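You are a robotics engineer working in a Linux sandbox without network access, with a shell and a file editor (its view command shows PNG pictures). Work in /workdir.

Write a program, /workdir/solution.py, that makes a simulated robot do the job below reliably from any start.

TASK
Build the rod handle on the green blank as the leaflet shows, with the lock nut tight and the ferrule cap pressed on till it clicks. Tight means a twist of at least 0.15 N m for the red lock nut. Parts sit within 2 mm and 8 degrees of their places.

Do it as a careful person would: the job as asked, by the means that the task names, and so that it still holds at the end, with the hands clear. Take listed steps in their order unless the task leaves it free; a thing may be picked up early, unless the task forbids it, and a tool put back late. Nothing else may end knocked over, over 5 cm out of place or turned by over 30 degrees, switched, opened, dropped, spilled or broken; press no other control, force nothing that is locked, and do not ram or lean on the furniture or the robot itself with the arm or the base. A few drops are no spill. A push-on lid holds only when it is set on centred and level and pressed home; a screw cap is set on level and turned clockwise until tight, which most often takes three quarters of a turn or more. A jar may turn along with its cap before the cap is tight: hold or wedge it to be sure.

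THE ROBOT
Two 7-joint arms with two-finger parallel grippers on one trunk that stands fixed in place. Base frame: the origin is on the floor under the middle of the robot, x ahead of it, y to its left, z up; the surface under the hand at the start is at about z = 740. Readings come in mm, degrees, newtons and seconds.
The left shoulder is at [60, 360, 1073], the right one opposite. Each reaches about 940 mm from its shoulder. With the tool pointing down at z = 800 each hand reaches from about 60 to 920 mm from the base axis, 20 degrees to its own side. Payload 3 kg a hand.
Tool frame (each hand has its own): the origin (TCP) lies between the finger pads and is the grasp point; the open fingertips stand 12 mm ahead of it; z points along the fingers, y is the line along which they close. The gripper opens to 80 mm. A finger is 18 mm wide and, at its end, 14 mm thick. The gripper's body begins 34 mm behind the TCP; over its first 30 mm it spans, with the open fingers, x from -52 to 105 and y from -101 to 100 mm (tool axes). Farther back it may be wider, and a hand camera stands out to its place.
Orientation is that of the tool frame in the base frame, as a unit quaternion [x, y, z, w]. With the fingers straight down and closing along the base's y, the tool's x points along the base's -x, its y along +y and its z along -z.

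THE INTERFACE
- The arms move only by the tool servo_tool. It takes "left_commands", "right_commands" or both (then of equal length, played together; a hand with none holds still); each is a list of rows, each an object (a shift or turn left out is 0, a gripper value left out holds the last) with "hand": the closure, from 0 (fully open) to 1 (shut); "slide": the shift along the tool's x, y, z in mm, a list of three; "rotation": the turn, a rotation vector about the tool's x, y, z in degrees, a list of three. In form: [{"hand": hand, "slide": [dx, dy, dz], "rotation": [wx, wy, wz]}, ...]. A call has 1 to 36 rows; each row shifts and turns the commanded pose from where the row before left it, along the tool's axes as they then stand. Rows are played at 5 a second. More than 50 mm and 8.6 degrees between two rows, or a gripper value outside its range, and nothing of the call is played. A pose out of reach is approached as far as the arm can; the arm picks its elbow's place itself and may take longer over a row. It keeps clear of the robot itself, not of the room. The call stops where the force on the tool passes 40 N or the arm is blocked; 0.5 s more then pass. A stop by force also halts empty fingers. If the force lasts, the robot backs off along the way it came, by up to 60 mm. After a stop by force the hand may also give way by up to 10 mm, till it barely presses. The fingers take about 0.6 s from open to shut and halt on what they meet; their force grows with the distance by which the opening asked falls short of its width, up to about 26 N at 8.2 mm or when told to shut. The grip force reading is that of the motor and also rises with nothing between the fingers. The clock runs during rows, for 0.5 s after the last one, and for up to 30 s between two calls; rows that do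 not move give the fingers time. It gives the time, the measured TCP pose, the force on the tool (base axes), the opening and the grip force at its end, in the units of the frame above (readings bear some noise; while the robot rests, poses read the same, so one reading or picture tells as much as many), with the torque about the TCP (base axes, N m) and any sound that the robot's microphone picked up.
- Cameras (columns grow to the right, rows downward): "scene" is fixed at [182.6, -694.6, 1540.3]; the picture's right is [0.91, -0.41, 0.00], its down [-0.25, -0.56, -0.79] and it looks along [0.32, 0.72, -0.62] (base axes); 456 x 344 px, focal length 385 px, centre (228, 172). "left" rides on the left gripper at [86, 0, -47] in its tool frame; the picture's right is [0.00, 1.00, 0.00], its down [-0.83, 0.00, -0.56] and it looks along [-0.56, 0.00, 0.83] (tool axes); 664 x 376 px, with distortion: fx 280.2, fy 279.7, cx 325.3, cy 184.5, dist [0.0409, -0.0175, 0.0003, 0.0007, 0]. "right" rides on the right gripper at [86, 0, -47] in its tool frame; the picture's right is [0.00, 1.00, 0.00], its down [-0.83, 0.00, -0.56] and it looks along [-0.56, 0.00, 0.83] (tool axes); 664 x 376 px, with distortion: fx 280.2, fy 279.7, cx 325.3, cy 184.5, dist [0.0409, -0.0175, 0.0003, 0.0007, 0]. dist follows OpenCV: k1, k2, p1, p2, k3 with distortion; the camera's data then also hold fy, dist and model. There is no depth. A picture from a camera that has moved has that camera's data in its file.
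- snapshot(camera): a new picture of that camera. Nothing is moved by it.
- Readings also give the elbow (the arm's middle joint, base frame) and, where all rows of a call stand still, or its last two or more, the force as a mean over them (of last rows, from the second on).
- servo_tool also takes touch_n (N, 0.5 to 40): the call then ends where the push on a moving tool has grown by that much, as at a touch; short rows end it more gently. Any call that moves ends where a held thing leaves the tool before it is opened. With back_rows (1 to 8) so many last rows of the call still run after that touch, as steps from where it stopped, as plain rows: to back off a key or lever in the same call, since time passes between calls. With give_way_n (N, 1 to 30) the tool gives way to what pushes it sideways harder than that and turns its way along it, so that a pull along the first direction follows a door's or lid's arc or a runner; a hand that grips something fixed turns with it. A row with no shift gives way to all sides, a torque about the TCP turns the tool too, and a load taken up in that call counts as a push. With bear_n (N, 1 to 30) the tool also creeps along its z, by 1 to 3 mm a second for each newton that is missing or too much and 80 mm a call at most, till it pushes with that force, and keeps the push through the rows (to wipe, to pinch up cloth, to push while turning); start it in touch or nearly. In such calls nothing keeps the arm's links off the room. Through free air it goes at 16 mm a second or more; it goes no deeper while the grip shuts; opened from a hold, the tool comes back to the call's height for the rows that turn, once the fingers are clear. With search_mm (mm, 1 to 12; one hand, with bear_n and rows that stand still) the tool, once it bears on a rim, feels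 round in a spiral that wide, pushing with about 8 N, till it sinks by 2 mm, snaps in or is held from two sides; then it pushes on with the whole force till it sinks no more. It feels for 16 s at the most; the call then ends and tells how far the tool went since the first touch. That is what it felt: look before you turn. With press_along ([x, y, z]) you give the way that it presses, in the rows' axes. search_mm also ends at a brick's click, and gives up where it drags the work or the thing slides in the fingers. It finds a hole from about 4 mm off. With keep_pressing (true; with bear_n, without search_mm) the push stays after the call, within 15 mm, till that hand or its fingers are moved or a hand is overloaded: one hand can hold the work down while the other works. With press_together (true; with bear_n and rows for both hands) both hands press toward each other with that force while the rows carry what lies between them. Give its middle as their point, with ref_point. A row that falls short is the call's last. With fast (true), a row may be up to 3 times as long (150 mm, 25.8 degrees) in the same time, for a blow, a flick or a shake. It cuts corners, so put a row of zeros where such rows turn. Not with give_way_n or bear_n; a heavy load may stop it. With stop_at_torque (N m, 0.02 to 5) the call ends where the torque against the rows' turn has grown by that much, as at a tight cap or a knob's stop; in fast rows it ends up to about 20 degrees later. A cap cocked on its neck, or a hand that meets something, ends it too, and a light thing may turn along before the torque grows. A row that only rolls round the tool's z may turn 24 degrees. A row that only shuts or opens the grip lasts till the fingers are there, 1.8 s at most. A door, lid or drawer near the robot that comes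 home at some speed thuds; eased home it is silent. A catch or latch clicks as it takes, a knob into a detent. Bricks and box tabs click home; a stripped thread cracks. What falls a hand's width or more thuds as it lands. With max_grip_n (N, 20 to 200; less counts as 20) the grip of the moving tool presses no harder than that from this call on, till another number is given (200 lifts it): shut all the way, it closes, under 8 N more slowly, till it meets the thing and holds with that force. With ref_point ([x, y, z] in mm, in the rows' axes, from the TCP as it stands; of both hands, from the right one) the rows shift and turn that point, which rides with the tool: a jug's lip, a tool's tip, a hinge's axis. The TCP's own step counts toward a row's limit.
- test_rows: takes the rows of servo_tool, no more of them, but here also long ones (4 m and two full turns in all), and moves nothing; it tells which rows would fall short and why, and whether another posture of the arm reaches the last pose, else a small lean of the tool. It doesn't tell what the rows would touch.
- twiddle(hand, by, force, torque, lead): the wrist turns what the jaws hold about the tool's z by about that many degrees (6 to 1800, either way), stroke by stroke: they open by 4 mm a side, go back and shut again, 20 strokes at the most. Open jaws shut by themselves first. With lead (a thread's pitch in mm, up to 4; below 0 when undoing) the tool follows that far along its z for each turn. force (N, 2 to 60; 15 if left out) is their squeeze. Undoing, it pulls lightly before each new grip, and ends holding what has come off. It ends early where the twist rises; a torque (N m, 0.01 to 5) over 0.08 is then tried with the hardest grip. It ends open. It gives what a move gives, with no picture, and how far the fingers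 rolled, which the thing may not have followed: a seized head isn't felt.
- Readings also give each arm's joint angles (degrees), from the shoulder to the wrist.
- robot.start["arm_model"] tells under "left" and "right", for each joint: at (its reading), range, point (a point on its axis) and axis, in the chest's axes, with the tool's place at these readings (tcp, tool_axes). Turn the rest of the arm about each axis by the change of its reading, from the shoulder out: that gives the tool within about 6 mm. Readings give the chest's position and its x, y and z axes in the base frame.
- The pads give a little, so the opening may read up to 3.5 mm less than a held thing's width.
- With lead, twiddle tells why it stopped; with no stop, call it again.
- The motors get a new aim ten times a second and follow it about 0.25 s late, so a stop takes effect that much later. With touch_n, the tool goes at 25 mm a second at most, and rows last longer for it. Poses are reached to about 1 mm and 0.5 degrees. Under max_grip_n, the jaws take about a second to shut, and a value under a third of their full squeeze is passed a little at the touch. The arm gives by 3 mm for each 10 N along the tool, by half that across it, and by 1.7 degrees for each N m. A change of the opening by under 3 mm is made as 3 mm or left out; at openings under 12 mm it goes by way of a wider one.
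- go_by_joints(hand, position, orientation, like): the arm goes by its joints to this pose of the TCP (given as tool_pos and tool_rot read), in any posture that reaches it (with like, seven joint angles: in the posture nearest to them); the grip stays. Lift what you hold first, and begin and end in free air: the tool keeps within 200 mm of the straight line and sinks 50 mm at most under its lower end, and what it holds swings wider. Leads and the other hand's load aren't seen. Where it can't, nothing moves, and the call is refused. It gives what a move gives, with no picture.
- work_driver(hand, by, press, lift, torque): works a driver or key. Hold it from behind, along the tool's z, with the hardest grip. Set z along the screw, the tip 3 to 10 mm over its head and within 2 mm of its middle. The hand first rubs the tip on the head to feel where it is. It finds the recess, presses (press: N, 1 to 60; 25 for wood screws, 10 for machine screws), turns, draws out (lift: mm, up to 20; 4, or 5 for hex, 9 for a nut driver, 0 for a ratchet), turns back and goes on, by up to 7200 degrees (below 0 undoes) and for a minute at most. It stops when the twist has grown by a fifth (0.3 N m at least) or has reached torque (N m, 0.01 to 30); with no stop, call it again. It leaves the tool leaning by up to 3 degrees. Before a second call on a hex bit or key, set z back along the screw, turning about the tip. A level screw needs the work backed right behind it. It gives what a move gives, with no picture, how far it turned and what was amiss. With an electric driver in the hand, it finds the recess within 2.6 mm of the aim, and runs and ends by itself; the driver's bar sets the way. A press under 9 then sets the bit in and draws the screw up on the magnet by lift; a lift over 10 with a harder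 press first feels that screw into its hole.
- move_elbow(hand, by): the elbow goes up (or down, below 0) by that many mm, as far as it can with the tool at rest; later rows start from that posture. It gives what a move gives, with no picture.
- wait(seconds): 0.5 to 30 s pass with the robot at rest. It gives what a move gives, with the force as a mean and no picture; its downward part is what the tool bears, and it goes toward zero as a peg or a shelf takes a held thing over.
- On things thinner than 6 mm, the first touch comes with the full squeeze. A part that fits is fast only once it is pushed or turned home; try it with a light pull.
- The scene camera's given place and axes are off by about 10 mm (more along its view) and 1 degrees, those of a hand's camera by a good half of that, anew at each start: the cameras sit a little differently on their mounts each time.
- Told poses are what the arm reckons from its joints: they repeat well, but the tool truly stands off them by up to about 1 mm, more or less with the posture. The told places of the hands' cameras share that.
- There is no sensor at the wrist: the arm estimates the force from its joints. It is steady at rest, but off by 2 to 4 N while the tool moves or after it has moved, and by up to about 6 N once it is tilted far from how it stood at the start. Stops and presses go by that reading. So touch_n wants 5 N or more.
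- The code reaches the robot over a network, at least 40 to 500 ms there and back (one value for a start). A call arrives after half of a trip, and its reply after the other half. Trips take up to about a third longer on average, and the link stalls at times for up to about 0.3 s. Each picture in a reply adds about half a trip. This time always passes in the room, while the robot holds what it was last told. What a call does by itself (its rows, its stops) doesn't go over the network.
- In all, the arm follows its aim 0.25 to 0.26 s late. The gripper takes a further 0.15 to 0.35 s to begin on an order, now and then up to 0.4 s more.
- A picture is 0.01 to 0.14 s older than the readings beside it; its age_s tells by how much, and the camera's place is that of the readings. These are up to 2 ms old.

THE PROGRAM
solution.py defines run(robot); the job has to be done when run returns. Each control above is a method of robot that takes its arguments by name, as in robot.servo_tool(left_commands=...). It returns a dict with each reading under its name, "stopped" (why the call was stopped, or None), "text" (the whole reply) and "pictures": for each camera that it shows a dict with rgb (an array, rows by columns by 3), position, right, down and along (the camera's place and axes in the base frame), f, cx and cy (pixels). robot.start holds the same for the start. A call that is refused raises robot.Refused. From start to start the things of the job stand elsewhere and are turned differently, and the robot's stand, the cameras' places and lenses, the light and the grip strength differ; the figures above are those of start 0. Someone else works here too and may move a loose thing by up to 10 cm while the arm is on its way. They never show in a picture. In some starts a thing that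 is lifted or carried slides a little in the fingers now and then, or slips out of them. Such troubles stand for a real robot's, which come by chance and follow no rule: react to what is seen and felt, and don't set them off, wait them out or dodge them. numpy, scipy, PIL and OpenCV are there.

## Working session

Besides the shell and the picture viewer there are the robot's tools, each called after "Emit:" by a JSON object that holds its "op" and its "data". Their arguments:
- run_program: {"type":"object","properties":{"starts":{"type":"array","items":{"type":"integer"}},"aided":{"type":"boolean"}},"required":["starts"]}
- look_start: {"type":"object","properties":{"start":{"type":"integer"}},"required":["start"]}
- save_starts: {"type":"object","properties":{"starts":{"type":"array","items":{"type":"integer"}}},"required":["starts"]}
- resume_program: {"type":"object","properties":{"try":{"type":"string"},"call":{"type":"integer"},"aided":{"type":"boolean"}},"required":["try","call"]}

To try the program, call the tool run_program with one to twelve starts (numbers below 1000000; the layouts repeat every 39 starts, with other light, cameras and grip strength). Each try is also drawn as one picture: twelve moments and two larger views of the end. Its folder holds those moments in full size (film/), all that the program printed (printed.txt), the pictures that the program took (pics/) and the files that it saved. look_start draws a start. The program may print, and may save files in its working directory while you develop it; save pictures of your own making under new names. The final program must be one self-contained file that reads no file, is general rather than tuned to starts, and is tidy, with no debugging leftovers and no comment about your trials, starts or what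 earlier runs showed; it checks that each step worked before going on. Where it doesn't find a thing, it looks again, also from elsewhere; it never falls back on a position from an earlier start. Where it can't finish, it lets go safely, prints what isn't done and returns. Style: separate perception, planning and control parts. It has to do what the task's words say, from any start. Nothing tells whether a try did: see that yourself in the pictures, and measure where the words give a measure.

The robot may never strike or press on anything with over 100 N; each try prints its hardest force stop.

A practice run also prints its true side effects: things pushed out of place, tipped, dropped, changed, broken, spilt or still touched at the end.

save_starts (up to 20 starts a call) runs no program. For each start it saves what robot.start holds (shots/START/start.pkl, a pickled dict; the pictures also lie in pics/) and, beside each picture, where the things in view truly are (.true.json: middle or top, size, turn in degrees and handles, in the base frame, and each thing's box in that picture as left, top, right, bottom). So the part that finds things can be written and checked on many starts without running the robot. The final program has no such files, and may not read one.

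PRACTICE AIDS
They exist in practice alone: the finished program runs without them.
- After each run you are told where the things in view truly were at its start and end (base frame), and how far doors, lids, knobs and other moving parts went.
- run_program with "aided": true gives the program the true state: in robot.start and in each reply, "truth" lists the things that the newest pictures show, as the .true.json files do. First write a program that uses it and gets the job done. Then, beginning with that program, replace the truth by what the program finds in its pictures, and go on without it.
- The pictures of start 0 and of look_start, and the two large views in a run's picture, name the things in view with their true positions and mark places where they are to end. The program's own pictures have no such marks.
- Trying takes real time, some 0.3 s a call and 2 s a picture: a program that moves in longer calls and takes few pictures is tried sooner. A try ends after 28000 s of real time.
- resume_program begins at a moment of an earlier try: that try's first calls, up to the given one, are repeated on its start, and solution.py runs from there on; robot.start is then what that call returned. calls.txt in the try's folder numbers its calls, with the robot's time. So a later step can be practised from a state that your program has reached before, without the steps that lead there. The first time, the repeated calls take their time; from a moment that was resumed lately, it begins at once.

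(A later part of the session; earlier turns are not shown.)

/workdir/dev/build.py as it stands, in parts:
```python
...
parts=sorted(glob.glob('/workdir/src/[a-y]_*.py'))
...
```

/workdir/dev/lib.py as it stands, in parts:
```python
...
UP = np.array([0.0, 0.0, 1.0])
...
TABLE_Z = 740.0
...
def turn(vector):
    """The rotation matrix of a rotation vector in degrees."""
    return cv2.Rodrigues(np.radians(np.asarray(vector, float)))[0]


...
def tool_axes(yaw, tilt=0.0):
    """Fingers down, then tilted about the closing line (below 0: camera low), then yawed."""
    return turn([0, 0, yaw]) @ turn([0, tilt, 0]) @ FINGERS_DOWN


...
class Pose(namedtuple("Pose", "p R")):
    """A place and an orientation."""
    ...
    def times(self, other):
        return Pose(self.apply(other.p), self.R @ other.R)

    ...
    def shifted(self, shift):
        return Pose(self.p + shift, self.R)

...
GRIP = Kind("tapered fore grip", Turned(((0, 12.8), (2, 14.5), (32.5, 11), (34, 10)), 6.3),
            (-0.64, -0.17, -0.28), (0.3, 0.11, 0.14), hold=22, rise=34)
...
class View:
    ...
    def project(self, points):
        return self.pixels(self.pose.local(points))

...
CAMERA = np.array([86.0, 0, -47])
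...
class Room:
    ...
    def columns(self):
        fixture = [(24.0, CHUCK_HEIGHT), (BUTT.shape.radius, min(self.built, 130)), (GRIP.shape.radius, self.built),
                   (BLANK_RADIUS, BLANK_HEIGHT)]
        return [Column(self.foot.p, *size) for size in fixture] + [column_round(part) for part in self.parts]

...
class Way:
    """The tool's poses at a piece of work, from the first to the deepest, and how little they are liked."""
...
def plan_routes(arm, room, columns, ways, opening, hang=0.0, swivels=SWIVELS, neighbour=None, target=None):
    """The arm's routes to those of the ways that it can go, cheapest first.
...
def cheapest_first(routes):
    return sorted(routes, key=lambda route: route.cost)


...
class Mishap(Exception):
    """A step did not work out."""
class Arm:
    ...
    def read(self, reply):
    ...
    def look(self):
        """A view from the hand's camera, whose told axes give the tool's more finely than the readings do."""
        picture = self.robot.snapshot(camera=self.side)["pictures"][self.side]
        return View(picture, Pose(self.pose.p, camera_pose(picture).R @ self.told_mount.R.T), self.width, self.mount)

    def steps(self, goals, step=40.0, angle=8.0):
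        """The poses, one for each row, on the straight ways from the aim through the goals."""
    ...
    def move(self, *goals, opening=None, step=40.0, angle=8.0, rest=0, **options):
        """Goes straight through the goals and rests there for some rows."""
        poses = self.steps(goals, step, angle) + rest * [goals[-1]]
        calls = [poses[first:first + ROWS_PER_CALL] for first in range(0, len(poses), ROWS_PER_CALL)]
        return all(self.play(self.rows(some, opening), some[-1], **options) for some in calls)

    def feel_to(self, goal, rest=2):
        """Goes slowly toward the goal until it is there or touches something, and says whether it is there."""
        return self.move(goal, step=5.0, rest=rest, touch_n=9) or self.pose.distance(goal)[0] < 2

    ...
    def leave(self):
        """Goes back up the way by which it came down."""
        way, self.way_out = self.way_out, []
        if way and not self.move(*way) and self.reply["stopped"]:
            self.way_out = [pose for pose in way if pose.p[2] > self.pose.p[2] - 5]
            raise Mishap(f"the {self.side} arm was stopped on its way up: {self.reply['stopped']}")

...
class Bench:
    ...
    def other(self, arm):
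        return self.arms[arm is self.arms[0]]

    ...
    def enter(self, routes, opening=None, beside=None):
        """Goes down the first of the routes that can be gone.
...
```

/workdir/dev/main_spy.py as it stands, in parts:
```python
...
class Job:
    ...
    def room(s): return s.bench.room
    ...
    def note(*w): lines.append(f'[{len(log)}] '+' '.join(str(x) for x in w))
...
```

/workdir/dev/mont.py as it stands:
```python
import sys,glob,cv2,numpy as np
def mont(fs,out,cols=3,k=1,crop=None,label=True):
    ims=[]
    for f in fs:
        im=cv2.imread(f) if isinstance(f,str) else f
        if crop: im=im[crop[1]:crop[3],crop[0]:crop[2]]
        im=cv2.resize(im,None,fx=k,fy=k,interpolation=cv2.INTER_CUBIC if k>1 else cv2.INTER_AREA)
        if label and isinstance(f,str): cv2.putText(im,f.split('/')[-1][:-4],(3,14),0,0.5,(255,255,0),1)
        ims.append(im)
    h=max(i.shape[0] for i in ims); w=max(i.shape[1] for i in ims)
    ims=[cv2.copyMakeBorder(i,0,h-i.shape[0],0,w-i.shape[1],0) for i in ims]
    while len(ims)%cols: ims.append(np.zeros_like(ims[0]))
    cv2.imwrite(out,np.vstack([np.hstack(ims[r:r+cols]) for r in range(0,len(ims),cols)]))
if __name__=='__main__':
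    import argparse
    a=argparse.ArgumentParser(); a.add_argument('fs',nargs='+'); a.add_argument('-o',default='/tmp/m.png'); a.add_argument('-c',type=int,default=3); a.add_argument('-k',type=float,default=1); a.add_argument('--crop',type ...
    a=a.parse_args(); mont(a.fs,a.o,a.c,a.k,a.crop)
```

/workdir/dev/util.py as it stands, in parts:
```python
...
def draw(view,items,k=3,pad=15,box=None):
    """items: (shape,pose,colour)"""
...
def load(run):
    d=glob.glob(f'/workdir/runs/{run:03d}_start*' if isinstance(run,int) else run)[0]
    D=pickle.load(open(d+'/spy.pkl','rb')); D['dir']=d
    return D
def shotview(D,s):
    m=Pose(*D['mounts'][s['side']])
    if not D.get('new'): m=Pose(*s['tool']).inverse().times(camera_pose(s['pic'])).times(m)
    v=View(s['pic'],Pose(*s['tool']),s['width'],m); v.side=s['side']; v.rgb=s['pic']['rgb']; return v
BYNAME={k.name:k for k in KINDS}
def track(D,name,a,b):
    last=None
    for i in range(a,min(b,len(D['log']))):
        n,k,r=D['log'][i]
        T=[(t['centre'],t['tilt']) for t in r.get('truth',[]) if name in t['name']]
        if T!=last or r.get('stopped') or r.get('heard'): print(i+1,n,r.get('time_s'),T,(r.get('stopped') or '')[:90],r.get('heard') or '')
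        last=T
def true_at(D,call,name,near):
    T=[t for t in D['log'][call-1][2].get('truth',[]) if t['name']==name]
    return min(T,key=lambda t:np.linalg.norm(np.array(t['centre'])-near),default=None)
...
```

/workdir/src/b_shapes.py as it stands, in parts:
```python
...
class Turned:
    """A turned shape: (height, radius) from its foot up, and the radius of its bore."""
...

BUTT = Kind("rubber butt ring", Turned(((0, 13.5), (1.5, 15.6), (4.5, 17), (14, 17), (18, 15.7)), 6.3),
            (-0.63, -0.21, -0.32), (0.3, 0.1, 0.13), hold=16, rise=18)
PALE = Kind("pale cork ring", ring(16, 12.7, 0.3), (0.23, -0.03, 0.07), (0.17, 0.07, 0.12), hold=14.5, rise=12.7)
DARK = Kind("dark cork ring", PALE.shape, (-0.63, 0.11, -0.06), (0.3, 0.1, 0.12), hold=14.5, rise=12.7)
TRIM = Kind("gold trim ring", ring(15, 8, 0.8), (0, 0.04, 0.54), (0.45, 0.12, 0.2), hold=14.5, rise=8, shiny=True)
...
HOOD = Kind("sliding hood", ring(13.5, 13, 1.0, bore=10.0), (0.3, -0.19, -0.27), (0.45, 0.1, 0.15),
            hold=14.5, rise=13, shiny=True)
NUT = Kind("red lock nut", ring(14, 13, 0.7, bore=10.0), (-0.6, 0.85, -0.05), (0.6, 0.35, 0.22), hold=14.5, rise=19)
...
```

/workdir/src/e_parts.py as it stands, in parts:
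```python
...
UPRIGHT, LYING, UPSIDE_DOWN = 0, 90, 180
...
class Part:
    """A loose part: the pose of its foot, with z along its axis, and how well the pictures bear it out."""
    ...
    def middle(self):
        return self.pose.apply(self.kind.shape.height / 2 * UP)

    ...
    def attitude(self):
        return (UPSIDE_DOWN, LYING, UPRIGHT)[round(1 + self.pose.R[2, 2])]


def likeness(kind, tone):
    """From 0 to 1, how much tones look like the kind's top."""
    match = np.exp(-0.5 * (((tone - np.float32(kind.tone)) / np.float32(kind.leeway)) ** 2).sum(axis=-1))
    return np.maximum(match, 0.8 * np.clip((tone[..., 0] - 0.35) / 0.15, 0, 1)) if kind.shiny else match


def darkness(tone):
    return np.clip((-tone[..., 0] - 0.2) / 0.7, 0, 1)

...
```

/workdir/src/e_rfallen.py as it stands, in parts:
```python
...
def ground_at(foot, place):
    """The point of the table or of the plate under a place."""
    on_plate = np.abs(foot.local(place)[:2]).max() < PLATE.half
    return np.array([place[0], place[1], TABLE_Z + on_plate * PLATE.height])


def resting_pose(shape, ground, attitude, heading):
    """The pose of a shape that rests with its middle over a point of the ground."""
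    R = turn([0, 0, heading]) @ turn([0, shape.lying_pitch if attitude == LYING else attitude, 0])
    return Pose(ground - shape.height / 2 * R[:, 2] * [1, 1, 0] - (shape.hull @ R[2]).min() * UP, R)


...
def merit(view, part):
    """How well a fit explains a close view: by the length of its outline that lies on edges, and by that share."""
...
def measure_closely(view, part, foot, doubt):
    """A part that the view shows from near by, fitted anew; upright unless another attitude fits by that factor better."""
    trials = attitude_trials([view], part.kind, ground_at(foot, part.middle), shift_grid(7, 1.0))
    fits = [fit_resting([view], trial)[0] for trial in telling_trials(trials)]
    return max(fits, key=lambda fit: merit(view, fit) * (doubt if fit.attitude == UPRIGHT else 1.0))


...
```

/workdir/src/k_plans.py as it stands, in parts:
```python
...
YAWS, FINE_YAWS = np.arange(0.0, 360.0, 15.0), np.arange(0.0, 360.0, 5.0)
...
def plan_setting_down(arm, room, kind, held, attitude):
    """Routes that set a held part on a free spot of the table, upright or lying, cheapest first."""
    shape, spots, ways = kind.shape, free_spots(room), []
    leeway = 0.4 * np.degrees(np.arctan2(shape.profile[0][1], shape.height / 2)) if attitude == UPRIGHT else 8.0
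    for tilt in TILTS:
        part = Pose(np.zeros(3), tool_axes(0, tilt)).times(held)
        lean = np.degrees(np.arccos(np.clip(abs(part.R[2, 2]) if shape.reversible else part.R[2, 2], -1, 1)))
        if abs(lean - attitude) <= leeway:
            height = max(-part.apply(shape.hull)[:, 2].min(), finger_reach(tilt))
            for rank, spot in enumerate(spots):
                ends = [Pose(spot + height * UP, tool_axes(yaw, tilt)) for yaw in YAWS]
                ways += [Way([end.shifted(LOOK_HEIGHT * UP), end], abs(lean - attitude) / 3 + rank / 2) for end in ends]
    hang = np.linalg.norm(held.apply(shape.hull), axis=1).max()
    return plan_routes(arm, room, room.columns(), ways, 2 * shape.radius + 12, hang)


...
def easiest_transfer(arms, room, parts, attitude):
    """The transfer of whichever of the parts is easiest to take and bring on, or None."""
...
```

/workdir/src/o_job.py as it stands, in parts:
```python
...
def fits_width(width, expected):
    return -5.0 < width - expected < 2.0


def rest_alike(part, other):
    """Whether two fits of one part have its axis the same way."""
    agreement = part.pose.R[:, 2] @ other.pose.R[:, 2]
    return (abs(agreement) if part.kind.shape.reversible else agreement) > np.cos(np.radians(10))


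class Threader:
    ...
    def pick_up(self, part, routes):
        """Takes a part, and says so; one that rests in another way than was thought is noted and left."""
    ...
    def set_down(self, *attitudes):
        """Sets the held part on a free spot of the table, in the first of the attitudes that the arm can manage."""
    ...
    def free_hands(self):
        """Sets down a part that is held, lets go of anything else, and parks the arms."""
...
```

```bash
cd /workdir; cat dev/main_spy.py dev/w_rec.py dev/w_full.py dev/util.py dev/feas.py dev/stand.py dev/close2.py dev/build.py
```

```text
def yaw_tilt(R):
    z=R[:,2]; yaw=np.degrees(np.arctan2(-R[0,1],R[1,1])); return round(yaw),round(np.degrees(np.arctan2(-(z@turn([0,0,yaw])[:,0]),-z[2])))
real_run=run
class Job:
    def __init__(s,robot): s.bench=Bench(robot); s.arms=s.bench.arms; s.t=Threader(s.bench); s.steps=leaflet_steps(s.bench,s.t)
    @property
    def room(s): return s.bench.room
    def build(s):
        while s.steps: s.steps[0].action(); del s.steps[0]
def run(robot):
    import pickle,sys,traceback,time
    np.set_printoptions(precision=1,suppress=True,linewidth=200)
    log=[]; shots=[]; lines=[]
    global note
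    def note(*w): lines.append(f'[{len(log)}] '+' '.join(str(x) for x in w))
    saved=pickle.load(open(RESUME,'rb')) if globals().get('RESUME') else None
    class Spy:
        start=saved['start'] if saved else robot.start; Refused=robot.Refused
        def __getattr__(s,n):
            def f(**k):
                try: r=getattr(robot,n)(**k)
                except robot.Refused as e: note('refused',n,str(e)[:200]); raise
                if n=='snapshot': s.pic=r['pictures'][k['camera']]
                log.append((n,k,{a:b for a,b in r.items() if a not in('pictures',)}))
                if 'leant' in r.get('text',''): note('LEANT',[l for l in r['text'].split('\n') if 'leant' in l])
                return r
            return f
    spy=Spy(); job=Job(spy); look=Arm.look
    if saved:
        r=robot.wait(seconds=0.5)
        for a in job.arms: a.read(r); a.aim=a.pose; a.mount=Pose(*saved['mounts'][a.side]); job.bench.feet[a]=Pose(*saved['feet'][a.side])
    job.saved=saved; job.spy=spy; job.log=log
    def spied(arm):
        v=look(arm); f=sys._getframe(1)
        loc={k:(tuple(x) if isinstance(x,Pose) else x.name if isinstance(x,Kind) else (x.kind.name,tuple(x.pose)) if isinstance(x,(Part,Hold)) else x) for k,x in f.f_locals.items() if isinstance(x,(Pose,Kind,Part,Hold,float))}
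        shots.append(dict(call=len(log),tag=f.f_code.co_name,line=f.f_lineno,side=arm.side,pic=spy.pic,tool=tuple(v.tool),width=arm.width,step=job.steps[0].name if job.steps else '',built=job.room.built if job.room else 0,loc=loc))
        return v
    Arm.look=spied
    t=time.process_time()
    try:
        work(job)
    except Exception:
        note(traceback.format_exc())
    print('left',len(job.steps),'calls',len(log),'pics',len(shots),'cpu',round(time.process_time()-t),'touches',sum('touch at' in l for l in lines),[l[:90] for l in lines if 'MISHAP' in l or 'Traceback' in l or 'failed' in l or 'LEANT' in l][:5])
    open('notes.txt','w').write('\n'.join(lines)+'\n')
    pickle.dump(dict(new=1,start=dict(spy.start),shots=shots,log=log,feet={k.side:tuple(v) for k,v in job.bench.feet.items()},mounts={a.side:tuple(a.mount) for a in job.arms}),open('spy.pkl','wb'))
def restore(job,done):
    b=job.bench; foot=b.feet[job.arms[0]].toward(b.feet[job.arms[1]],0.5)
    vs=[View(s['pic'],Pose(*s['tool']),s['width'],Pose(*job.saved['mounts'][s['side']])) for s in job.saved['shots'][:4]]
    b.room=Room(foot,find_backdrop(vs,foot))
    for k in LEAFLET_ORDER[:done]: b.room.built+=k.rise
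    job.steps=job.steps[1+done+(done>11):]
def work(job):
    rng=np.random.default_rng(int(abs(job.arms[0].pose.p).sum()*10))
    T=job.t; real=T.thread; done=set()
    def thread():
        n=len(job.steps); kind=T.hold.kind
        if n in done or rng.uniform()>(0.25 if kind in (PALE,DARK) else 0.6):
            done.add(n); return real()
        done.add(n); arm=T.hold.arm
        for _ in range(8):
            spot=np.array([rng.uniform(500,700),arm.sign*rng.uniform(100,430),TABLE_Z+rng.uniform(80,115)])
            tilt=rng.uniform(70,100) if kind.shape.reversible else rng.uniform(70,140)
            routes=plan_routes(arm,job.room,job.room.columns(),[Way([Pose(spot,tool_axes(y,tilt))],rng.uniform(0,3)) for y in YAWS],50.0,70.0)
            routes=[r for r in routes if r.leeway>25]
            if routes:
                job.bench.enter(routes,opening=0.0); T.let_go(); note('DROP',kind.name,spot,tilt); raise Mishap('drop')
        return real()
    T.thread=thread
    try: job.build()
    finally:
        job.bench.survey(SURVEYS[0])
        note('tilts',{t['name'][-9:]:t['tilt'] for n,k,r in job.log[-12:] for t in r.get('truth',[]) if t['tilt']>4})
def work(job):
    job.build()
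import sys,pickle,glob,json,time
sys.path.insert(0,'/workdir/dev')
from lib import *
from mont import mont
np.set_printoptions(precision=2,suppress=True,linewidth=200)
def toolpose(r,side): return Pose(np.array(r[side+'_tool_pos'],float),Rotation.from_quat(r[side+'_tool_rot']).as_matrix())
AS_TOLD=Pose(np.zeros(3),np.eye(3))
def mkview(side,r,pic,mount=AS_TOLD):
    v=View(pic,toolpose(r,side),r[side+'_width'],toolpose(r,side).inverse().times(camera_pose(pic)).times(mount)); v.side=side; v.rgb=pic['rgb']; return v
def truth(start):
    d={}
    T=json.load(open(f'/workdir/shots/{start%39}/pics/000_scene.true.json'))['things']
    return T
def draw(view,items,k=3,pad=15,box=None):
    """items: (shape,pose,colour)"""
    P=[view.project(pose.apply(seen_outline(view,sh,pose)[0])) for sh,pose,c in items]
    allp=np.vstack(P)
    if box is None:
        if len(allp)==0: return np.zeros((10,10,3),np.uint8)
        x0,y0=np.maximum(allp.min(0)-pad,0).astype(int); x1,y1=np.minimum(allp.max(0)+pad,view.size).astype(int)
    else: x0,y0,x1,y1=box
    im=cv2.resize(np.ascontiguousarray(view.rgb[y0:y1,x0:x1,::-1]),None,fx=k,fy=k,interpolation=cv2.INTER_CUBIC)
    for p,(sh,pose,c) in zip(P,items):
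        for u in p: cv2.circle(im,tuple(np.round(((u-[x0,y0]+0.5)*k-0.5)*16).astype(int)),12,c,-1,cv2.LINE_AA,4)
    return im
def mkviews(items,mount=AS_TOLD):
    """items: (side,reply,pic) of one side; uses a constant camera-in-tool"""
    vs=[mkview(*i,mount) for i in items]
    L=[v.tool.inverse().times(v.told) for v in vs]
    C=Pose(np.mean([l.p for l in L],0),Rotation.from_matrix([l.R for l in L]).mean().as_matrix())
    for v in vs: v.tool=v.told.times(C.inverse())
    return vs
NAMES={'rubber butt ring':'butt','pale cork ring':'pale','dark cork ring':'dark','gold trim ring':'trim','reel seat':'seat','sliding hood':'hood','tapered fore grip':'grip','winding check':'check','red lock nut':'nut','yellow ferrule cap':'cap'}
def calibrated(run,s):
    st,shots,log=pickle.load(open(f'/workdir/runs/0{run}_start{s}/survey.pkl','rb')); C=pickle.load(open('/workdir/dev/cal.pkl','rb')); out=[]
    for sd in('left','right'):
        vs=mkviews([(side,r,pic) for tag,side,r,pic in shots if side==sd],C[s,sd][0]); out.append(vs)
    return out,C[s,'left'][1],st
def true_parts(s):
    T={}
    for cam in('scene','left','right'):
        for t in json.load(open(f'/workdir/shots/{s%39}/pics/000_{cam}.true.json'))['things']:
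            if t['name'] in NAMES: T[tuple(t['centre'])]=NAMES[t['name']]
    return [(k,np.array(c[:2])) for c,k in T.items()]
CALRUNS=((13,0),(13,1),(14,2),(14,3),(14,4),(14,5),(14,8),(14,11))
KN=dict(zip('butt pale dark trim seat hood nut grip check cap'.split(),KINDS)); NK={v.name:k for k,v in KN.items()}
def report(parts,T,tag=''):
    ok=[];bad=[];left=list(T)
    for p in parts:
        m=[t for t in left if t[0]==NK[p.kind.name] and np.linalg.norm(t[1]-p.pose.p[:2])<7]
        if m: left=[t for t in left if t is not m[0]]; ok.append((round(p.score,2),m[0][0],round(float(np.linalg.norm(m[0][1]-p.pose.p[:2])),1)))
        else: bad.append((round(p.score,2),NK[p.kind.name],*map(int,p.pose.p[:2])))
    print(tag,'low',sorted(ok)[:3],'maxerr',max([o[2] for o in ok]+[0]),'false',bad[:4],'MISSED' if left else '',left or '')
class FakeRobot:
    def __init__(s,st): s.start=st
def fake_arms(st):
    arms=Bench(FakeRobot(st)).arms
    for a in arms: a.joints=a.parked_joints
    return arms
def layout(s):
    st=pickle.load(open(f'/workdir/shots/{s}/start.pkl','rb'))
    foot,bd=pickle.load(open('/workdir/dev/layouts.pkl','rb'))[s]
    vs=[mkview(sd,st,st['pictures'][sd]) for sd in('left','right')]
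    plate,score=max((find_plate(v) for v in vs),key=lambda r:r[1])
    if score>0.45: foot=Pose(plate.p*[1,1,0]+740*UP,plate.R)
    full=np.zeros((len(MAP_X),len(MAP_Y)),bool); o=int((-720-MAP_Y[0])/2); full[:bd.shape[0],o:o+bd.shape[1]]=bd
    room=Room(foot,full); room.parts=[Part(KN[k],standing(*c,740),1) for k,c in true_parts(s)]
    return room,fake_arms(st)
def yawtilt(R):
    z=R[:,2]; yaw=np.degrees(np.arctan2(-R[0,1],R[1,1])); return round(yaw),round(np.degrees(np.arctan2(-(z@turn([0,0,yaw])[:,0]),-z[2])))
def load(run):
    d=glob.glob(f'/workdir/runs/{run:03d}_start*' if isinstance(run,int) else run)[0]
    D=pickle.load(open(d+'/spy.pkl','rb')); D['dir']=d
    return D
def shotview(D,s):
    m=Pose(*D['mounts'][s['side']])
    if not D.get('new'): m=Pose(*s['tool']).inverse().times(camera_pose(s['pic'])).times(m)
    v=View(s['pic'],Pose(*s['tool']),s['width'],m); v.side=s['side']; v.rgb=s['pic']['rgb']; return v
BYNAME={k.name:k for k in KINDS}
def track(D,name,a,b):
    last=None
    for i in range(a,min(b,len(D['log']))):
        n,k,r=D['log'][i]
        T=[(t['centre'],t['tilt']) for t in r.get('truth',[]) if name in t['name']]
        if T!=last or r.get('stopped') or r.get('heard'): print(i+1,n,r.get('time_s'),T,(r.get('stopped') or '')[:90],r.get('heard') or '')
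        last=T
def true_at(D,call,name,near):
    T=[t for t in D['log'][call-1][2].get('truth',[]) if t['name']==name]
    return min(T,key=lambda t:np.linalg.norm(np.array(t['centre'])-near),default=None)
def cycles(D):
    """groups of shots: pick_up looks followed by thread looks"""
    out=[]
    for s in D['shots']:
        if s['tag'] not in('pick_up','thread'): continue
        if s['tag']=='pick_up' and (not out or out[-1][-1]['tag']=='thread' or s['line']<=out[-1][-1]['line']): out.append([])
        out[-1].append(s)
    return out
from util import *
for s in map(int,sys.argv[1:]):
    room,arms=layout(s); out=[]; t=time.time()
    for kind in LEAFLET_ORDER:
        tr=plan_transfer(arms,room,kind)
        if not tr: out.append(NK[kind.name]+':NONE')
        else:
            r=tr.routes[0]
            if tr.attitude is not None or r.cost>5 or r.leeway<5: out.append(f'{NK[kind.name]}>{NK[tr.part.kind.name]}:{tr.attitude},{r.cost:.1f},{r.leeway:.0f},{yawtilt(r.work[-1].R)}')
            if not any(swing_is_clear(q.arm,room,q.arm.parked_joints,q.joints) for q in tr.routes[:12]): out.append('SWING')
            room.parts.remove(tr.part)
        room.built+=kind.rise
        if kind is NUT:
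            seat=room.built-SEAT.rise-HOOD.rise-NUT.rise
            P=plan_nut_holds(arms,room,seat+10.5,seat+64)
            out.append('nut %d %.1f %.1f'%(len(P),P[0][0].cost,P[0][1][0].cost) if P else 'NUT NONE')
            if P:
                h,T=P[0]
                if not swing_is_clear(h.arm,room,h.arm.parked_joints,h.joints): out.append('HSWING')
                if not any(swing_is_clear(q.arm,room,q.arm.parked_joints,q.joints,h.arm.chain.balls(h.work_joints)) for q in T[:12]): out.append('TSWING')
    I=plan_inspection(arms,room); out.append('insp '+','.join('%.1f'%min([r.cost for r in I if r.arm is a]+[99]) for a in arms))
    print(s,round(time.time()-t),*out,flush=True)
from util import *
import lib
lib.PART_SCORE=0.25
for d in sys.argv[1:]:
    D=load(d); st=int(d.split('start')[1])
    S=[s for s in D['shots'] if s['tag']=='survey'][:4]
    foot=Pose(*D['feet']['left']).toward(Pose(*D['feet']['right']),0.5)
    vs=[shotview(D,s) for s in S]
    for v in vs: cover_fixture(v,foot,CHUCK_HEIGHT)
    report(find_standing(vs,KINDS),true_parts(st),d[5:])
from util import *
rows=[]
def alts(v,kind,foot,mid):
    fits=[fit_resting([v],tr)[0] for tr in telling_trials(attitude_trials([v],kind,ground_at(foot,mid),shift_grid(7,1.0)))]
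    return [(f.attitude,np.degrees(np.arctan2(f.pose.R[1,2],f.pose.R[0,2])),f.score,merit(v,f)) for f in fits]
for d in sorted(glob.glob('runs/02[013]*')):
    D=load(d); foot=Pose(*D['feet']['left']).toward(Pose(*D['feet']['right']),0.5)
    for s in D['shots']:
        if s['tag']=='pick_up' and 'seen' not in s['loc']:
            name,pose=s['loc']['part']; part=Part(BYNAME[name],Pose(*pose)); v=shotview(D,s)
            A=alts(v,part.kind,foot,part.middle)
            if max(a[2] for a in A)>0.3: rows.append((d[5:],NK[name],0,0,A))
        if s['tag']=='work' and 'place' in s['loc']:
            c=s['loc']['place'][0]; v=shotview(D,s)
            TT=[t for n,k,r in D['log'][:s['call']] for t in r.get('truth',[]) if t['name'] in BYNAME and np.linalg.norm(np.array(t['centre'])-c)<6]
            if not TT: continue
            T=TT[-1]; rows.append((d[5:],NK[T['name']],T['tilt'],T['yaw'],alts(v,BYNAME[T['name']],foot,np.array(T['centre']))))
pickle.dump(rows,open('/tmp/rows.pkl','wb'))
import glob,sys
parts=sorted(glob.glob('/workdir/src/[a-y]_*.py'))
main=sys.argv[1:] 
txt='\n\n'.join(open(p).read().rstrip('\n')+'\n' for p in parts)
open('/workdir/dev/lib.py','w').write(txt)
if main and main[0]=='lib': sys.exit()
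for m in main: txt+='\n\n'+open(m).read()
open('/workdir/solution.py','w').write(txt)
print(len(txt.splitlines()),'lines')
```

```bash
cd /workdir; cat dev/slips.py; ls runs; for d in runs/021_start9 runs/026_start47; do echo $d; grep -A3 "tapered fore grip [0-9]" $d/notes.txt | grep -v "^--" | cut -c1-160 | head -30; done
```

```text
from util import *
for d in sorted(glob.glob('runs/0[12]*')):
    try: D=load(d)
    except Exception as e: continue
    out=[]
    for i,(n,k,r) in enumerate(D['log']):
        if 'left the tool' in (r.get('stopped') or ''):
            s=[s for s in D['shots'] if s['call']<=i and s['tag'] in('pick_up','pick')]
            loc=s[-1]['loc'] if s else {}
            side='left' if 'left_commands' in k or k.get('hand')=='left' else 'right'
            out.append((i+1,n,r['time_s'],str(loc.get('kind') or loc.get('part',[''])[0])[:14],round(r[side+'_tool_pos'][2])))
    if out: print(d,out)
003_start0
004_start0
005_start0
006_start0
007_start0
008_start0
009_start0
010_start0
011_start0
012_start0
012_start1
012_start2
013_start0
013_start1
014_start11
014_start2
014_start3
014_start4
014_start5
014_start8
015_start4
016_start0
017_start0
018_start1
018_start2
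018_start3
018_start4
018_start5
018_start7
019_start11
019_start5
020_start10
020_start11
020_start12
020_start13
020_start14
020_start3
020_start5
020_start6
020_start8
020_start9
021_start17
021_start21
021_start26
021_start32
021_start36
021_start9
022_start26
023_start40
023_start43
023_start50
023_start57
023_start62
023_start69
024_start26
025_start26
026_start17
026_start41
026_start47
026_start55
runs/021_start9
runs/026_start47
[490] tapered fore grip 0 right cost 0.6 leeway 109 (120, 0)
[491]    seen 0 [-0.  -0.2  0. ] 0.67
[494]    again [ 0.1 -0.3  0. ] 0.70
[496]    grip [-0.6  0.2 -0.1] 25.6
[520] tapered fore grip 90 right cost 4.5 leeway 27 (-105, -28)
[521]    seen 90 [-0.8 -0.2  0. ] 0.67
[524]    again [0.1 0.4 0. ] 0.54
[526]    grip [-0.1 -0.3 -0.2] 21.1
[546] tapered fore grip 90 right cost 6.5 leeway 9 (77, 52)
[547]    seen 90 [-0.3  0.4  0. ] 0.66
[550]    again [-0.1  0.1  0. ] 0.62
[552]    grip [-0.2 -0.7 -0.3] 21.2
[571] tapered fore grip 90 right cost 10.5 leeway 28 (-103, -28)
[572]    seen 90 [-0.6 -0.2  0. ] 0.65
[575]    again [-0.1  0.2  0. ] 0.57
[577]    grip [ 0.  -0.6  0.1] 21.1
[597] tapered fore grip 90 right cost 12.5 leeway 9 (74, 52)
[598]    seen 90 [-0.2  0.4  0. ] 0.67
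[601]    again [-0.1  0.1  0. ] 0.62
[603]    grip [-0.1 -0.5 -0.4] 21.7
[622] tapered fore grip 90 right cost 16.5 leeway 26 (-106, -28)
[623]    seen 90 [-0.6 -0.2  0. ] 0.57
[626]    again [0.1 0.6 0. ] 0.52
[628]    grip [-0.4 -0.6  0.1] 21.2
```

```bash
cd /workdir; dev/py dev/slips.py 2>&1 | cut -c1-220 | tail -40
```

```text
runs/018_start7 [(32, 'servo_tool', 67.5, 'rubber butt ri', 1093)]
runs/020_start14 [(32, 'servo_tool', 58.8, 'rubber butt ri', 955), (190, 'servo_tool', 296.2, 'pale cork ring', 867)]
runs/020_start6 [(127, 'servo_tool', 203.6, 'pale cork ring', 876), (262, 'go_by_joints', 414.4, 'sliding hood', 1099)]
runs/023_start57 [(131, 'servo_tool', 299.2, 'yellow ferrule', 1092)]
runs/026_start17 [(94, 'servo_tool', 276.4, 'rubber butt ri', 918)]
runs/026_start47 [(57, 'go_by_joints', 141.6, 'rubber butt ri', 1073), (327, 'servo_tool', 715.5, 'sliding hood', 1092)]
```

```bash
cd /workdir; cat > /tmp/a.py <<'E'
from util import *
D=load('runs/026_start47')
track(D,'fore grip',515,535)
ims=[]
for s in D['shots']:
    if 519<=s['call']<=526 or 545<=s['call']<=552:
        v=shotview(D,s); print(s['call'],s['tag'],s['loc'].keys())
        key='seen' if 'seen' in s['loc'] else 'part'
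        if key not in s['loc']: continue
        n,pose=s['loc'][key]; pose=Pose(*pose); print(pose.p,pose.R[:,2])
        im=draw(v,[(GRIP.shape,pose,(0,255,0))],k=4,pad=25); ims.append(cv2.resize(im,(420,int(420*im.shape[0]/im.shape[1]))))
H=max(i.shape[0] for i in ims); cv2.imwrite('/tmp/o.png',np.hstack([np.pad(i,((0,H-i.shape[0]),(0,0),(0,0))) for i in ims]))
for i in (524,525,526): print(D['log'][i][2].get('right_tool_pos'),D['log'][i][2].get('right_width'),[ (t['centre'],t['yaw'],t['tilt']) for t in D['log'][i][2].get('truth',[]) if 'fore' in t['name']])
E
dev/py /tmp/a.py
```

```text
516 snapshot None [([667.0, -342.0, 753.0], 96)]  
527 servo_tool 1179.3 [([672.0, -343.0, 753.0], 96)]  
521 look_closely dict_keys(['part'])
[ 663.03 -359.11  754.66] [ 0.26  0.96 -0.11]
524 pick_up dict_keys(['part', 'kind', 'over', 'grip', 'top', 'seen'])
[ 662.12 -359.28  754.66] [ 0.26  0.96 -0.11]
547 look_closely dict_keys(['part'])
[ 668.75 -359.91  754.66] [ 0.22  0.97 -0.11]
550 pick_up dict_keys(['part', 'kind', 'over', 'grip', 'top', 'seen'])
[ 668.47 -359.54  754.66] [ 0.22  0.97 -0.11]
[667.7, -338.5, 756.9] 41.6 [([667.0, -342.0, 753.0], 160.0, 96)]
[667.7, -338.5, 757.0] 21.1 [([667.0, -342.0, 753.0], 160.0, 96)]
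[667.6, -338.5, 757.0] 41.1 [([672.0, -343.0, 753.0], 155.0, 96)]
```

View /tmp/o.png

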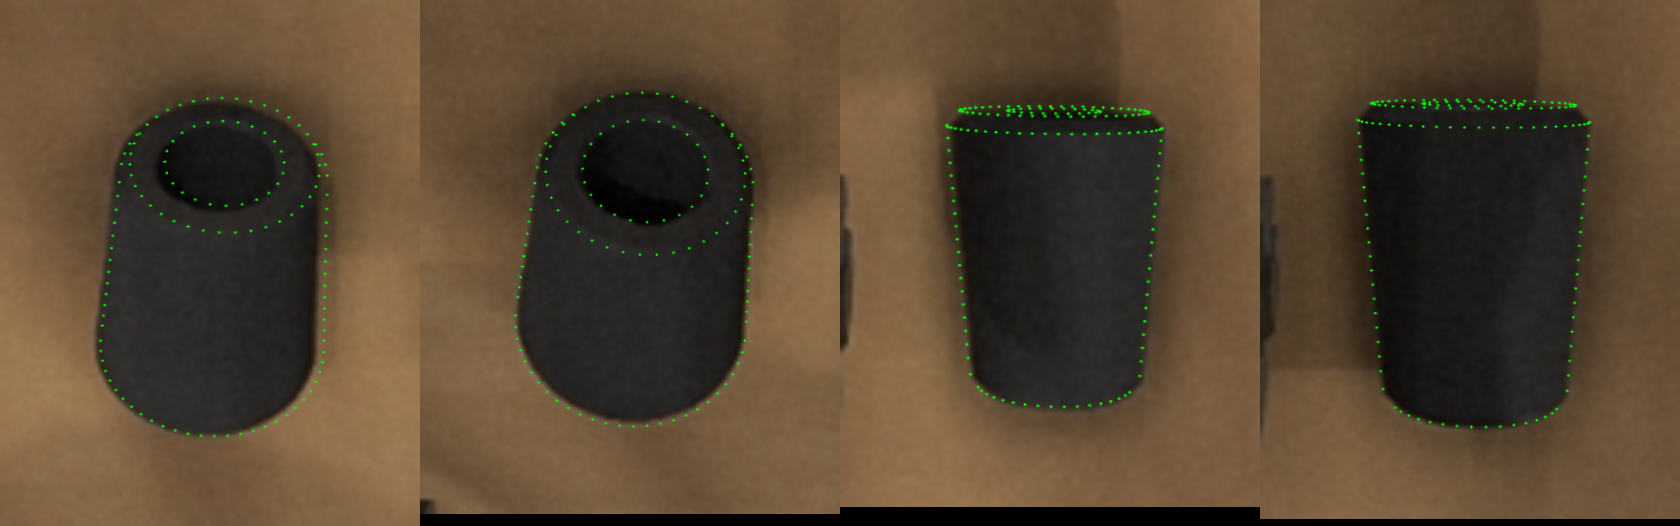

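```bash
cd /workdir; python3 - <<'E'
import re
def sub(f,a,b):
    s=open(f).read(); assert a in s,(f,a); open(f,'w').write(s.replace(a,b))
sub('src/b_shapes.py','''Turned(((0, 13.5), (1.5, 15.6), (4.5, 17), (14, 17), (18, 15.7)), 6.3),
            (-0.63''','''Turned(((0, 16), (3, 17), (15, 17), (18, 16)), 6.4),
            (-0.63''')
sub('src/o_job.py','-5.0 < width','-8.0 < width')
sub('src/k_plans.py','abs(part.R[2, 2]) if shape.reversible else part.R[2, 2]','part.R[2, 2]')
sub('src/e_parts.py','''        return (UPSIDE_DOWN, LYING, UPRIGHT)[round(1 + self.pose.R[2, 2])]
''','''        return (UPSIDE_DOWN, LYING, UPRIGHT)[round(1 + self.pose.R[2, 2])]

    def reversed(self):
        """The part in the same place with its ends changed over."""
        return replace(self, pose=self.pose.times(Pose(self.kind.shape.height * UP, turn([180, 0, 0]))))

    def directed_like(self, other):
        """The part with its axis the same way as the other's, where its shape leaves that open."""
        opposed = self.pose.R[:, 2] @ other.pose.R[:, 2] < -0.5
        return self.reversed() if opposed and self.kind.shape.reversible else self
''')
sub('src/e_rfallen.py','''    return max(fits, key=lambda fit: merit(view, fit) * (doubt if fit.attitude == UPRIGHT else 1.0))''','''    return max(fits, key=lambda fit: merit(view, fit) * (doubt if fit.attitude == UPRIGHT else 1.0)).directed_like(part)''')
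sub('src/o_job.py','''    agreement = part.pose.R[:, 2] @ other.pose.R[:, 2]
    return (abs(agreement) if part.kind.shape.reversible else agreement) > np.cos(np.radians(10))''','''    return part.pose.R[:, 2] @ other.pose.R[:, 2] > np.cos(np.radians(10))''')
E
cat > dev/w_flip.py <<'E'
def peer(job,part,state):
    top=part.middle+part.kind.shape.height/2*UP; ways=[]
    for yaw in YAWS:
        R=tool_axes(yaw,6); d=turn([0,0,yaw])@turn([0,-17,0])@(-UP)
        if (R@[-0.56,0,0.83])@d<0.95: d=d*[-1,-1,1]
        end=Pose(top-max(58,(74+TABLE_Z-top[2])/0.956)*d-R@CAMERA,R)
        ways.append(Way([end.shifted(-45*d),end.shifted(-20*d),end]))
    routes=cheapest_first(r for a in job.arms for r in plan_routes(a,job.room,job.room.columns(),ways,30.0,target=top))
    if not routes: note('no peer',part.kind.name); return
    route=job.bench.enter(routes); arm=route.arm; arm.look()
    for p in route.work[1:]:
        arm.feel_to(p,rest=4); arm.look()
    arm.move(route.work[0]); arm.leave()
def work(job):
    job.steps[0].action(); T=job.t; room=job.room
    for kind in (BUTT,NUT,HOOD,TRIM,PALE,DARK):
        try:
            part=min((p for p in room.parts if p.kind is kind),key=lambda p:p.middle[0])
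            peer(job,part,0.0)
            for att in (LYING,UPSIDE_DOWN):
                for _ in range(3):
                    tr=easiest_transfer(job.arms,room,[part],att)
                    if not tr: raise Mishap('no transfer %s %s'%(kind.name,att))
                    if T.pick_up(part,tr.routes): break
                    part=room.parts[-1]
                hold=T.hold; lg=T.let_go; at=[]
                T.let_go=lambda:(at.append(hold.arm.pose.times(hold.pose)),lg())
                try: T.set_down(att)
                finally: del T.let_go
                part=Part(kind,at[0]); z=part.pose.R[:,2]
                part=Part(kind,resting_pose(kind.shape,ground_at(room.foot,part.middle),att,np.degrees(np.arctan2(z[1],z[0])))); room.parts.append(part)
            peer(job,part,180.0)
        except Mishap as m:
            note('MISHAP',m); T.free_hands()
E
python3 dev/build.py dev/main_spy.py dev/w_flip.py
```

```text
2151 lines
```

Emit:
{"op": "run_program", "data": {"starts": [0,1], "aided": true}}

```text
start 0: the program ran to its end; ended at 681 s after 270 calls; force stops 0; side effects: none; picture: runs/027_start0/film.png
truly, at the start (base frame, mm): rubber butt ring middle [424.0, -51.0, 749.0], turned -91.0 degrees; pale cork ring middle [451.0, 101.0, 746.0], turned 86.0 degrees; dark cork ring middle [563.0, 177.0, 746.0], turned 121.0 degrees; pale cork ring middle [702.0, -81.0, 746.0], turned 82.0 degrees; pale cork ring middle [510.0, 88.0, 746.0], turned 62.0 degrees; dark cork ring middle [670.0, 249.0, 746.0], turned 157.0 degrees; pale cork ring middle [502.0, 164.0, 746.0], turned 72.0 degrees; gold trim ring middle [592.0, 252.0, 744.0], turned 75.0 degrees; reel seat middle [619.0, -104.0, 777.0], turned 100.0 degrees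; sliding hood middle [607.0, -332.0, 747.0], turned 135.0 degrees; tapered fore grip middle [708.0, 162.0, 757.0], turned -8.0 degrees; winding check middle [463.0, -126.0, 744.0], turned -70.0 degrees; red lock nut middle [354.0, -178.0, 746.0], turned 3.0 degrees; yellow ferrule cap middle [567.0, -70.0, 749.0], turned 73.0 degrees
truly, at the end (base frame, mm): 
left 17 calls 270 pics 61 cpu 134 touches 0 ['[139] MISHAP the right arm did not get down to its work: None', '[173] MISHAP the gold trim ring was no longer there']

start 1: the program ran to its end; ended at 803 s after 287 calls; force stops 0; side effects: none; picture: runs/027_start1/film.png
truly, at the start (base frame, mm): rubber butt ring middle [636.0, 23.0, 749.0], turned 65.0 degrees; pale cork ring middle [519.0, -95.0, 746.0], turned -16.0 degrees; dark cork ring middle [524.0, 29.0, 746.0], turned 153.0 degrees; pale cork ring middle [392.0, -11.0, 746.0], turned 25.0 degrees; pale cork ring middle [688.0, -50.0, 746.0], turned 78.0 degrees; dark cork ring middle [427.0, -142.0, 746.0], turned 30.0 degrees; pale cork ring middle [748.0, -166.0, 746.0], turned 55.0 degrees; gold trim ring middle [538.0, -247.0, 744.0], turned -148.0 degrees; reel seat middle [531.0, -356.0, 777.0], turned 107.0 degrees; sliding hood middle [611.0, -60.0, 747.0], turned 116.0 degrees; tapered fore grip middle [478.0, -442.0, 757.0], turned -155.0 degrees; winding check middle [698.0, -241.0, 744.0], turned 40.0 degrees; red lock nut middle [742.0, -83.0, 746.0], turned -178.0 degrees; yellow ferrule cap middle [561.0, -440.0, 749.0], turned 36.0 degrees
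truly, at the end (base frame, mm): 
left 17 calls 287 pics 65 cpu 102 touches 0 ['[192] MISHAP no arm found a way to its work']
```

```bash
cd /workdir; cut -c1-170 runs/027_start0/notes.txt | sed -n 4,70p; grep -B6 MISHAP runs/027_start1/notes.txt | cut -c1-170; cat > /tmp/a.py <<'E'
from util import *
for st in (0,1):
    D=load(f'runs/027_start{st}'); S=[s for s in D['shots'] if s['tag']=='peer'][2::3]; ims=[]
    for s in S:
        v=shotview(D,s); n,pose=s['loc']['part']; k=BYNAME[n]; part=Part(k,Pose(*pose))
        T=true_at(D,s['call'],n,part.middle); top=part.middle+k.shape.height/2*UP
        c=v.project(top).astype(int); r=75
        im=np.pad(v.rgb,((r,r),(r,r),(0,0)))[c[1]:c[1]+2*r,c[0]:c[0]+2*r,::-1]
        if k is BUTT: im=np.clip(im*2.5,0,255).astype(np.uint8)
        im=cv2.resize(im,None,fx=2,fy=2,interpolation=cv2.INTER_CUBIC)
        cv2.putText(im,f"{NK[n]} {T and T['tilt']}",(4,16),0,0.55,(0,255,0),1); ims.append(im)
    ims+=[0*ims[0]]*(12-len(ims))
    cv2.imwrite(f'/tmp/o{st}.png',np.vstack([np.hstack(ims[:6]),np.hstack(ims[6:12])]))
E
dev/py /tmp/a.py
```

```text
[25] parts 14 of 14 [] []
[37] rubber butt ring 0 left cost 3.3 leeway 15 (-120, -28)
[38]    seen 0 [-0.4 -1.4  0. ] 0.69
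[41]    again [-1. -2.  0.] 0.56
[43]    grip [ 0.2  0.1 -0.2] 30.9
[47]    set down (90,) [360.    0.  758.4] (-105, 56) [-0.3  0.1  0.3] None
[51] rubber butt ring 90 left cost 3.2 leeway 16 (-105, -28)
[52]    seen 90 [-0.2 -3.7  0. ] 0.65
[55]    again [ 0.4 -0.1  0. ] 0.52
[57]    grip [0.2 0.  0.5] 31.0
[61]    set down (180,) [360.    0.  756.6] (-105, 56) [ 0.1 -0.3  1.2] None
[83] red lock nut 0 left cost 3.1 leeway 68 (-25, -28)
[84]    seen 0 [ 0.9 -0.2  0. ] 0.80
[87]    again [ 0.1 -0.2  0. ] 0.38
[89]    grip [ 0.6 -0.4 -0. ] 27.1
[93]    set down (90,) [ 360.  -200.   756.6] (0, 56) [-0.5 -0.3  0.8] None
[97] red lock nut 90 left cost 3.7 leeway 56 (0, -28)
[98]    seen 90 [2.3 4.6 0. ] 0.76
[101]    again [ 0.3 -0.3  0. ] 0.60
[103]    grip [ 0.6 -0.3  0.1] 27.1
[107]    set down (180,) [ 360.  -200.   756.6] (0, 56) [-1.  -0.1  1.3] stopped in row 14 (left hand): the force on the tool changed by as much as was asked; the command
[130] sliding hood 0 right cost 3.0 leeway 147 (50, -28)
[131]    seen 0 [0.3 0.1 0. ] 0.74
[134]    again [0.8 1.  0. ] 0.53
[136]    grip [ 0.2  0.6 -0. ] 26.3
[139] MISHAP the right arm did not get down to its work: None
[144]    set down (0, 90, 180) [360.  200.  757.2] (45, -28) [0.3 0.7 0.6] None
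[158] gold trim ring 0 left cost 5.5 leeway 22 (-60, -28)
[159]    seen 0 [ 0.2 -1.   0. ] 0.56
[162]    again [ 0.8 -1.   0. ] 0.38
[164]    grip [ 0.2 -0.4  0.5] 28.8
[168]    set down (90,) [360.  200.  756.6] (-90, 56) [ 0.3  1.  11.5] stopped in row 12 (left hand): the force on the tool changed by as much as was asked; the commanded
[172] gold trim ring 90 left cost 7.7 leeway 73 (-90, -28)
[173]    seen 90 [-1.5  4.2  0. ] 0.19
[173] MISHAP the gold trim ring was no longer there
[187] pale cork ring 0 right cost 3.3 leeway 17 (125, -28)
[188]    seen 0 [-0.4  0.3  0. ] 0.61
[191]    again [-0.3  0.7  0. ] 0.47
[193]    grip [-0.5  0.6 -0.3] 30.9
[197]    set down (90,) [460.    0.  756.6] (90, 56) [-0.3  0.1  0.9] None
[201] pale cork ring 90 right cost 6.5 leeway 12 (-90, 56)
[202]    seen 90 [-2.4  1.1  0. ] 0.61
[205]    again [0.2 0.1 0. ] 0.48
[207]    grip [0.1 0.  1.5] 31.6
[211]    set down (180,) [460.    0.  757.2] (120, -28) [-0.1  0.2  0.4] None
[234] dark cork ring 0 left cost 3.7 leeway 11 (-120, -28)
[235]    seen 0 [-0.3 -1.   0. ] 0.76
[238]    again [-0.5 -0.5  0. ] 0.47
[240]    grip [-0.1 -0.6 -0.7] 31.1
[244]    set down (90,) [ 560.  -220.   756.9] (-165, 56) [1.  0.2 0.9] None
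[249] dark cork ring 90 right cost 4.5 leeway 10 (-165, -28)
[250]    seen 90 [-3.2  3.3  0. ] 0.67
[253]    again [-0.1 -0.1  0. ] 0.49
[255]    grip [ 0.9  0.1 -0. ] 31.1
[259]    set down (180,) [ 560.  -220.   756.6] (150, 56) [ 0.2 -0.2  0.8] None
[155]    set down (180,) [420.  240.  757.2] (-135, -28) [ 0.  -0.2  0.3] None
[180] gold trim ring 0 right cost 6.0 leeway 12 (55, -28)
[181]    seen 0 [ 1.  -0.2  0. ] 0.48
[184]    again [1.2 1.7 0. ] 0.29
[186]    grip [ 0.5  0.4 -0. ] 29.0
[190]    set down (90,) [ 380.  -260.   756.6] (45, 56) [ 0.  -0.1  1.9] stopped in row 14 (right hand): the force on the tool changed by as much as was asked; the comman
[192] MISHAP no arm found a way to its work
```

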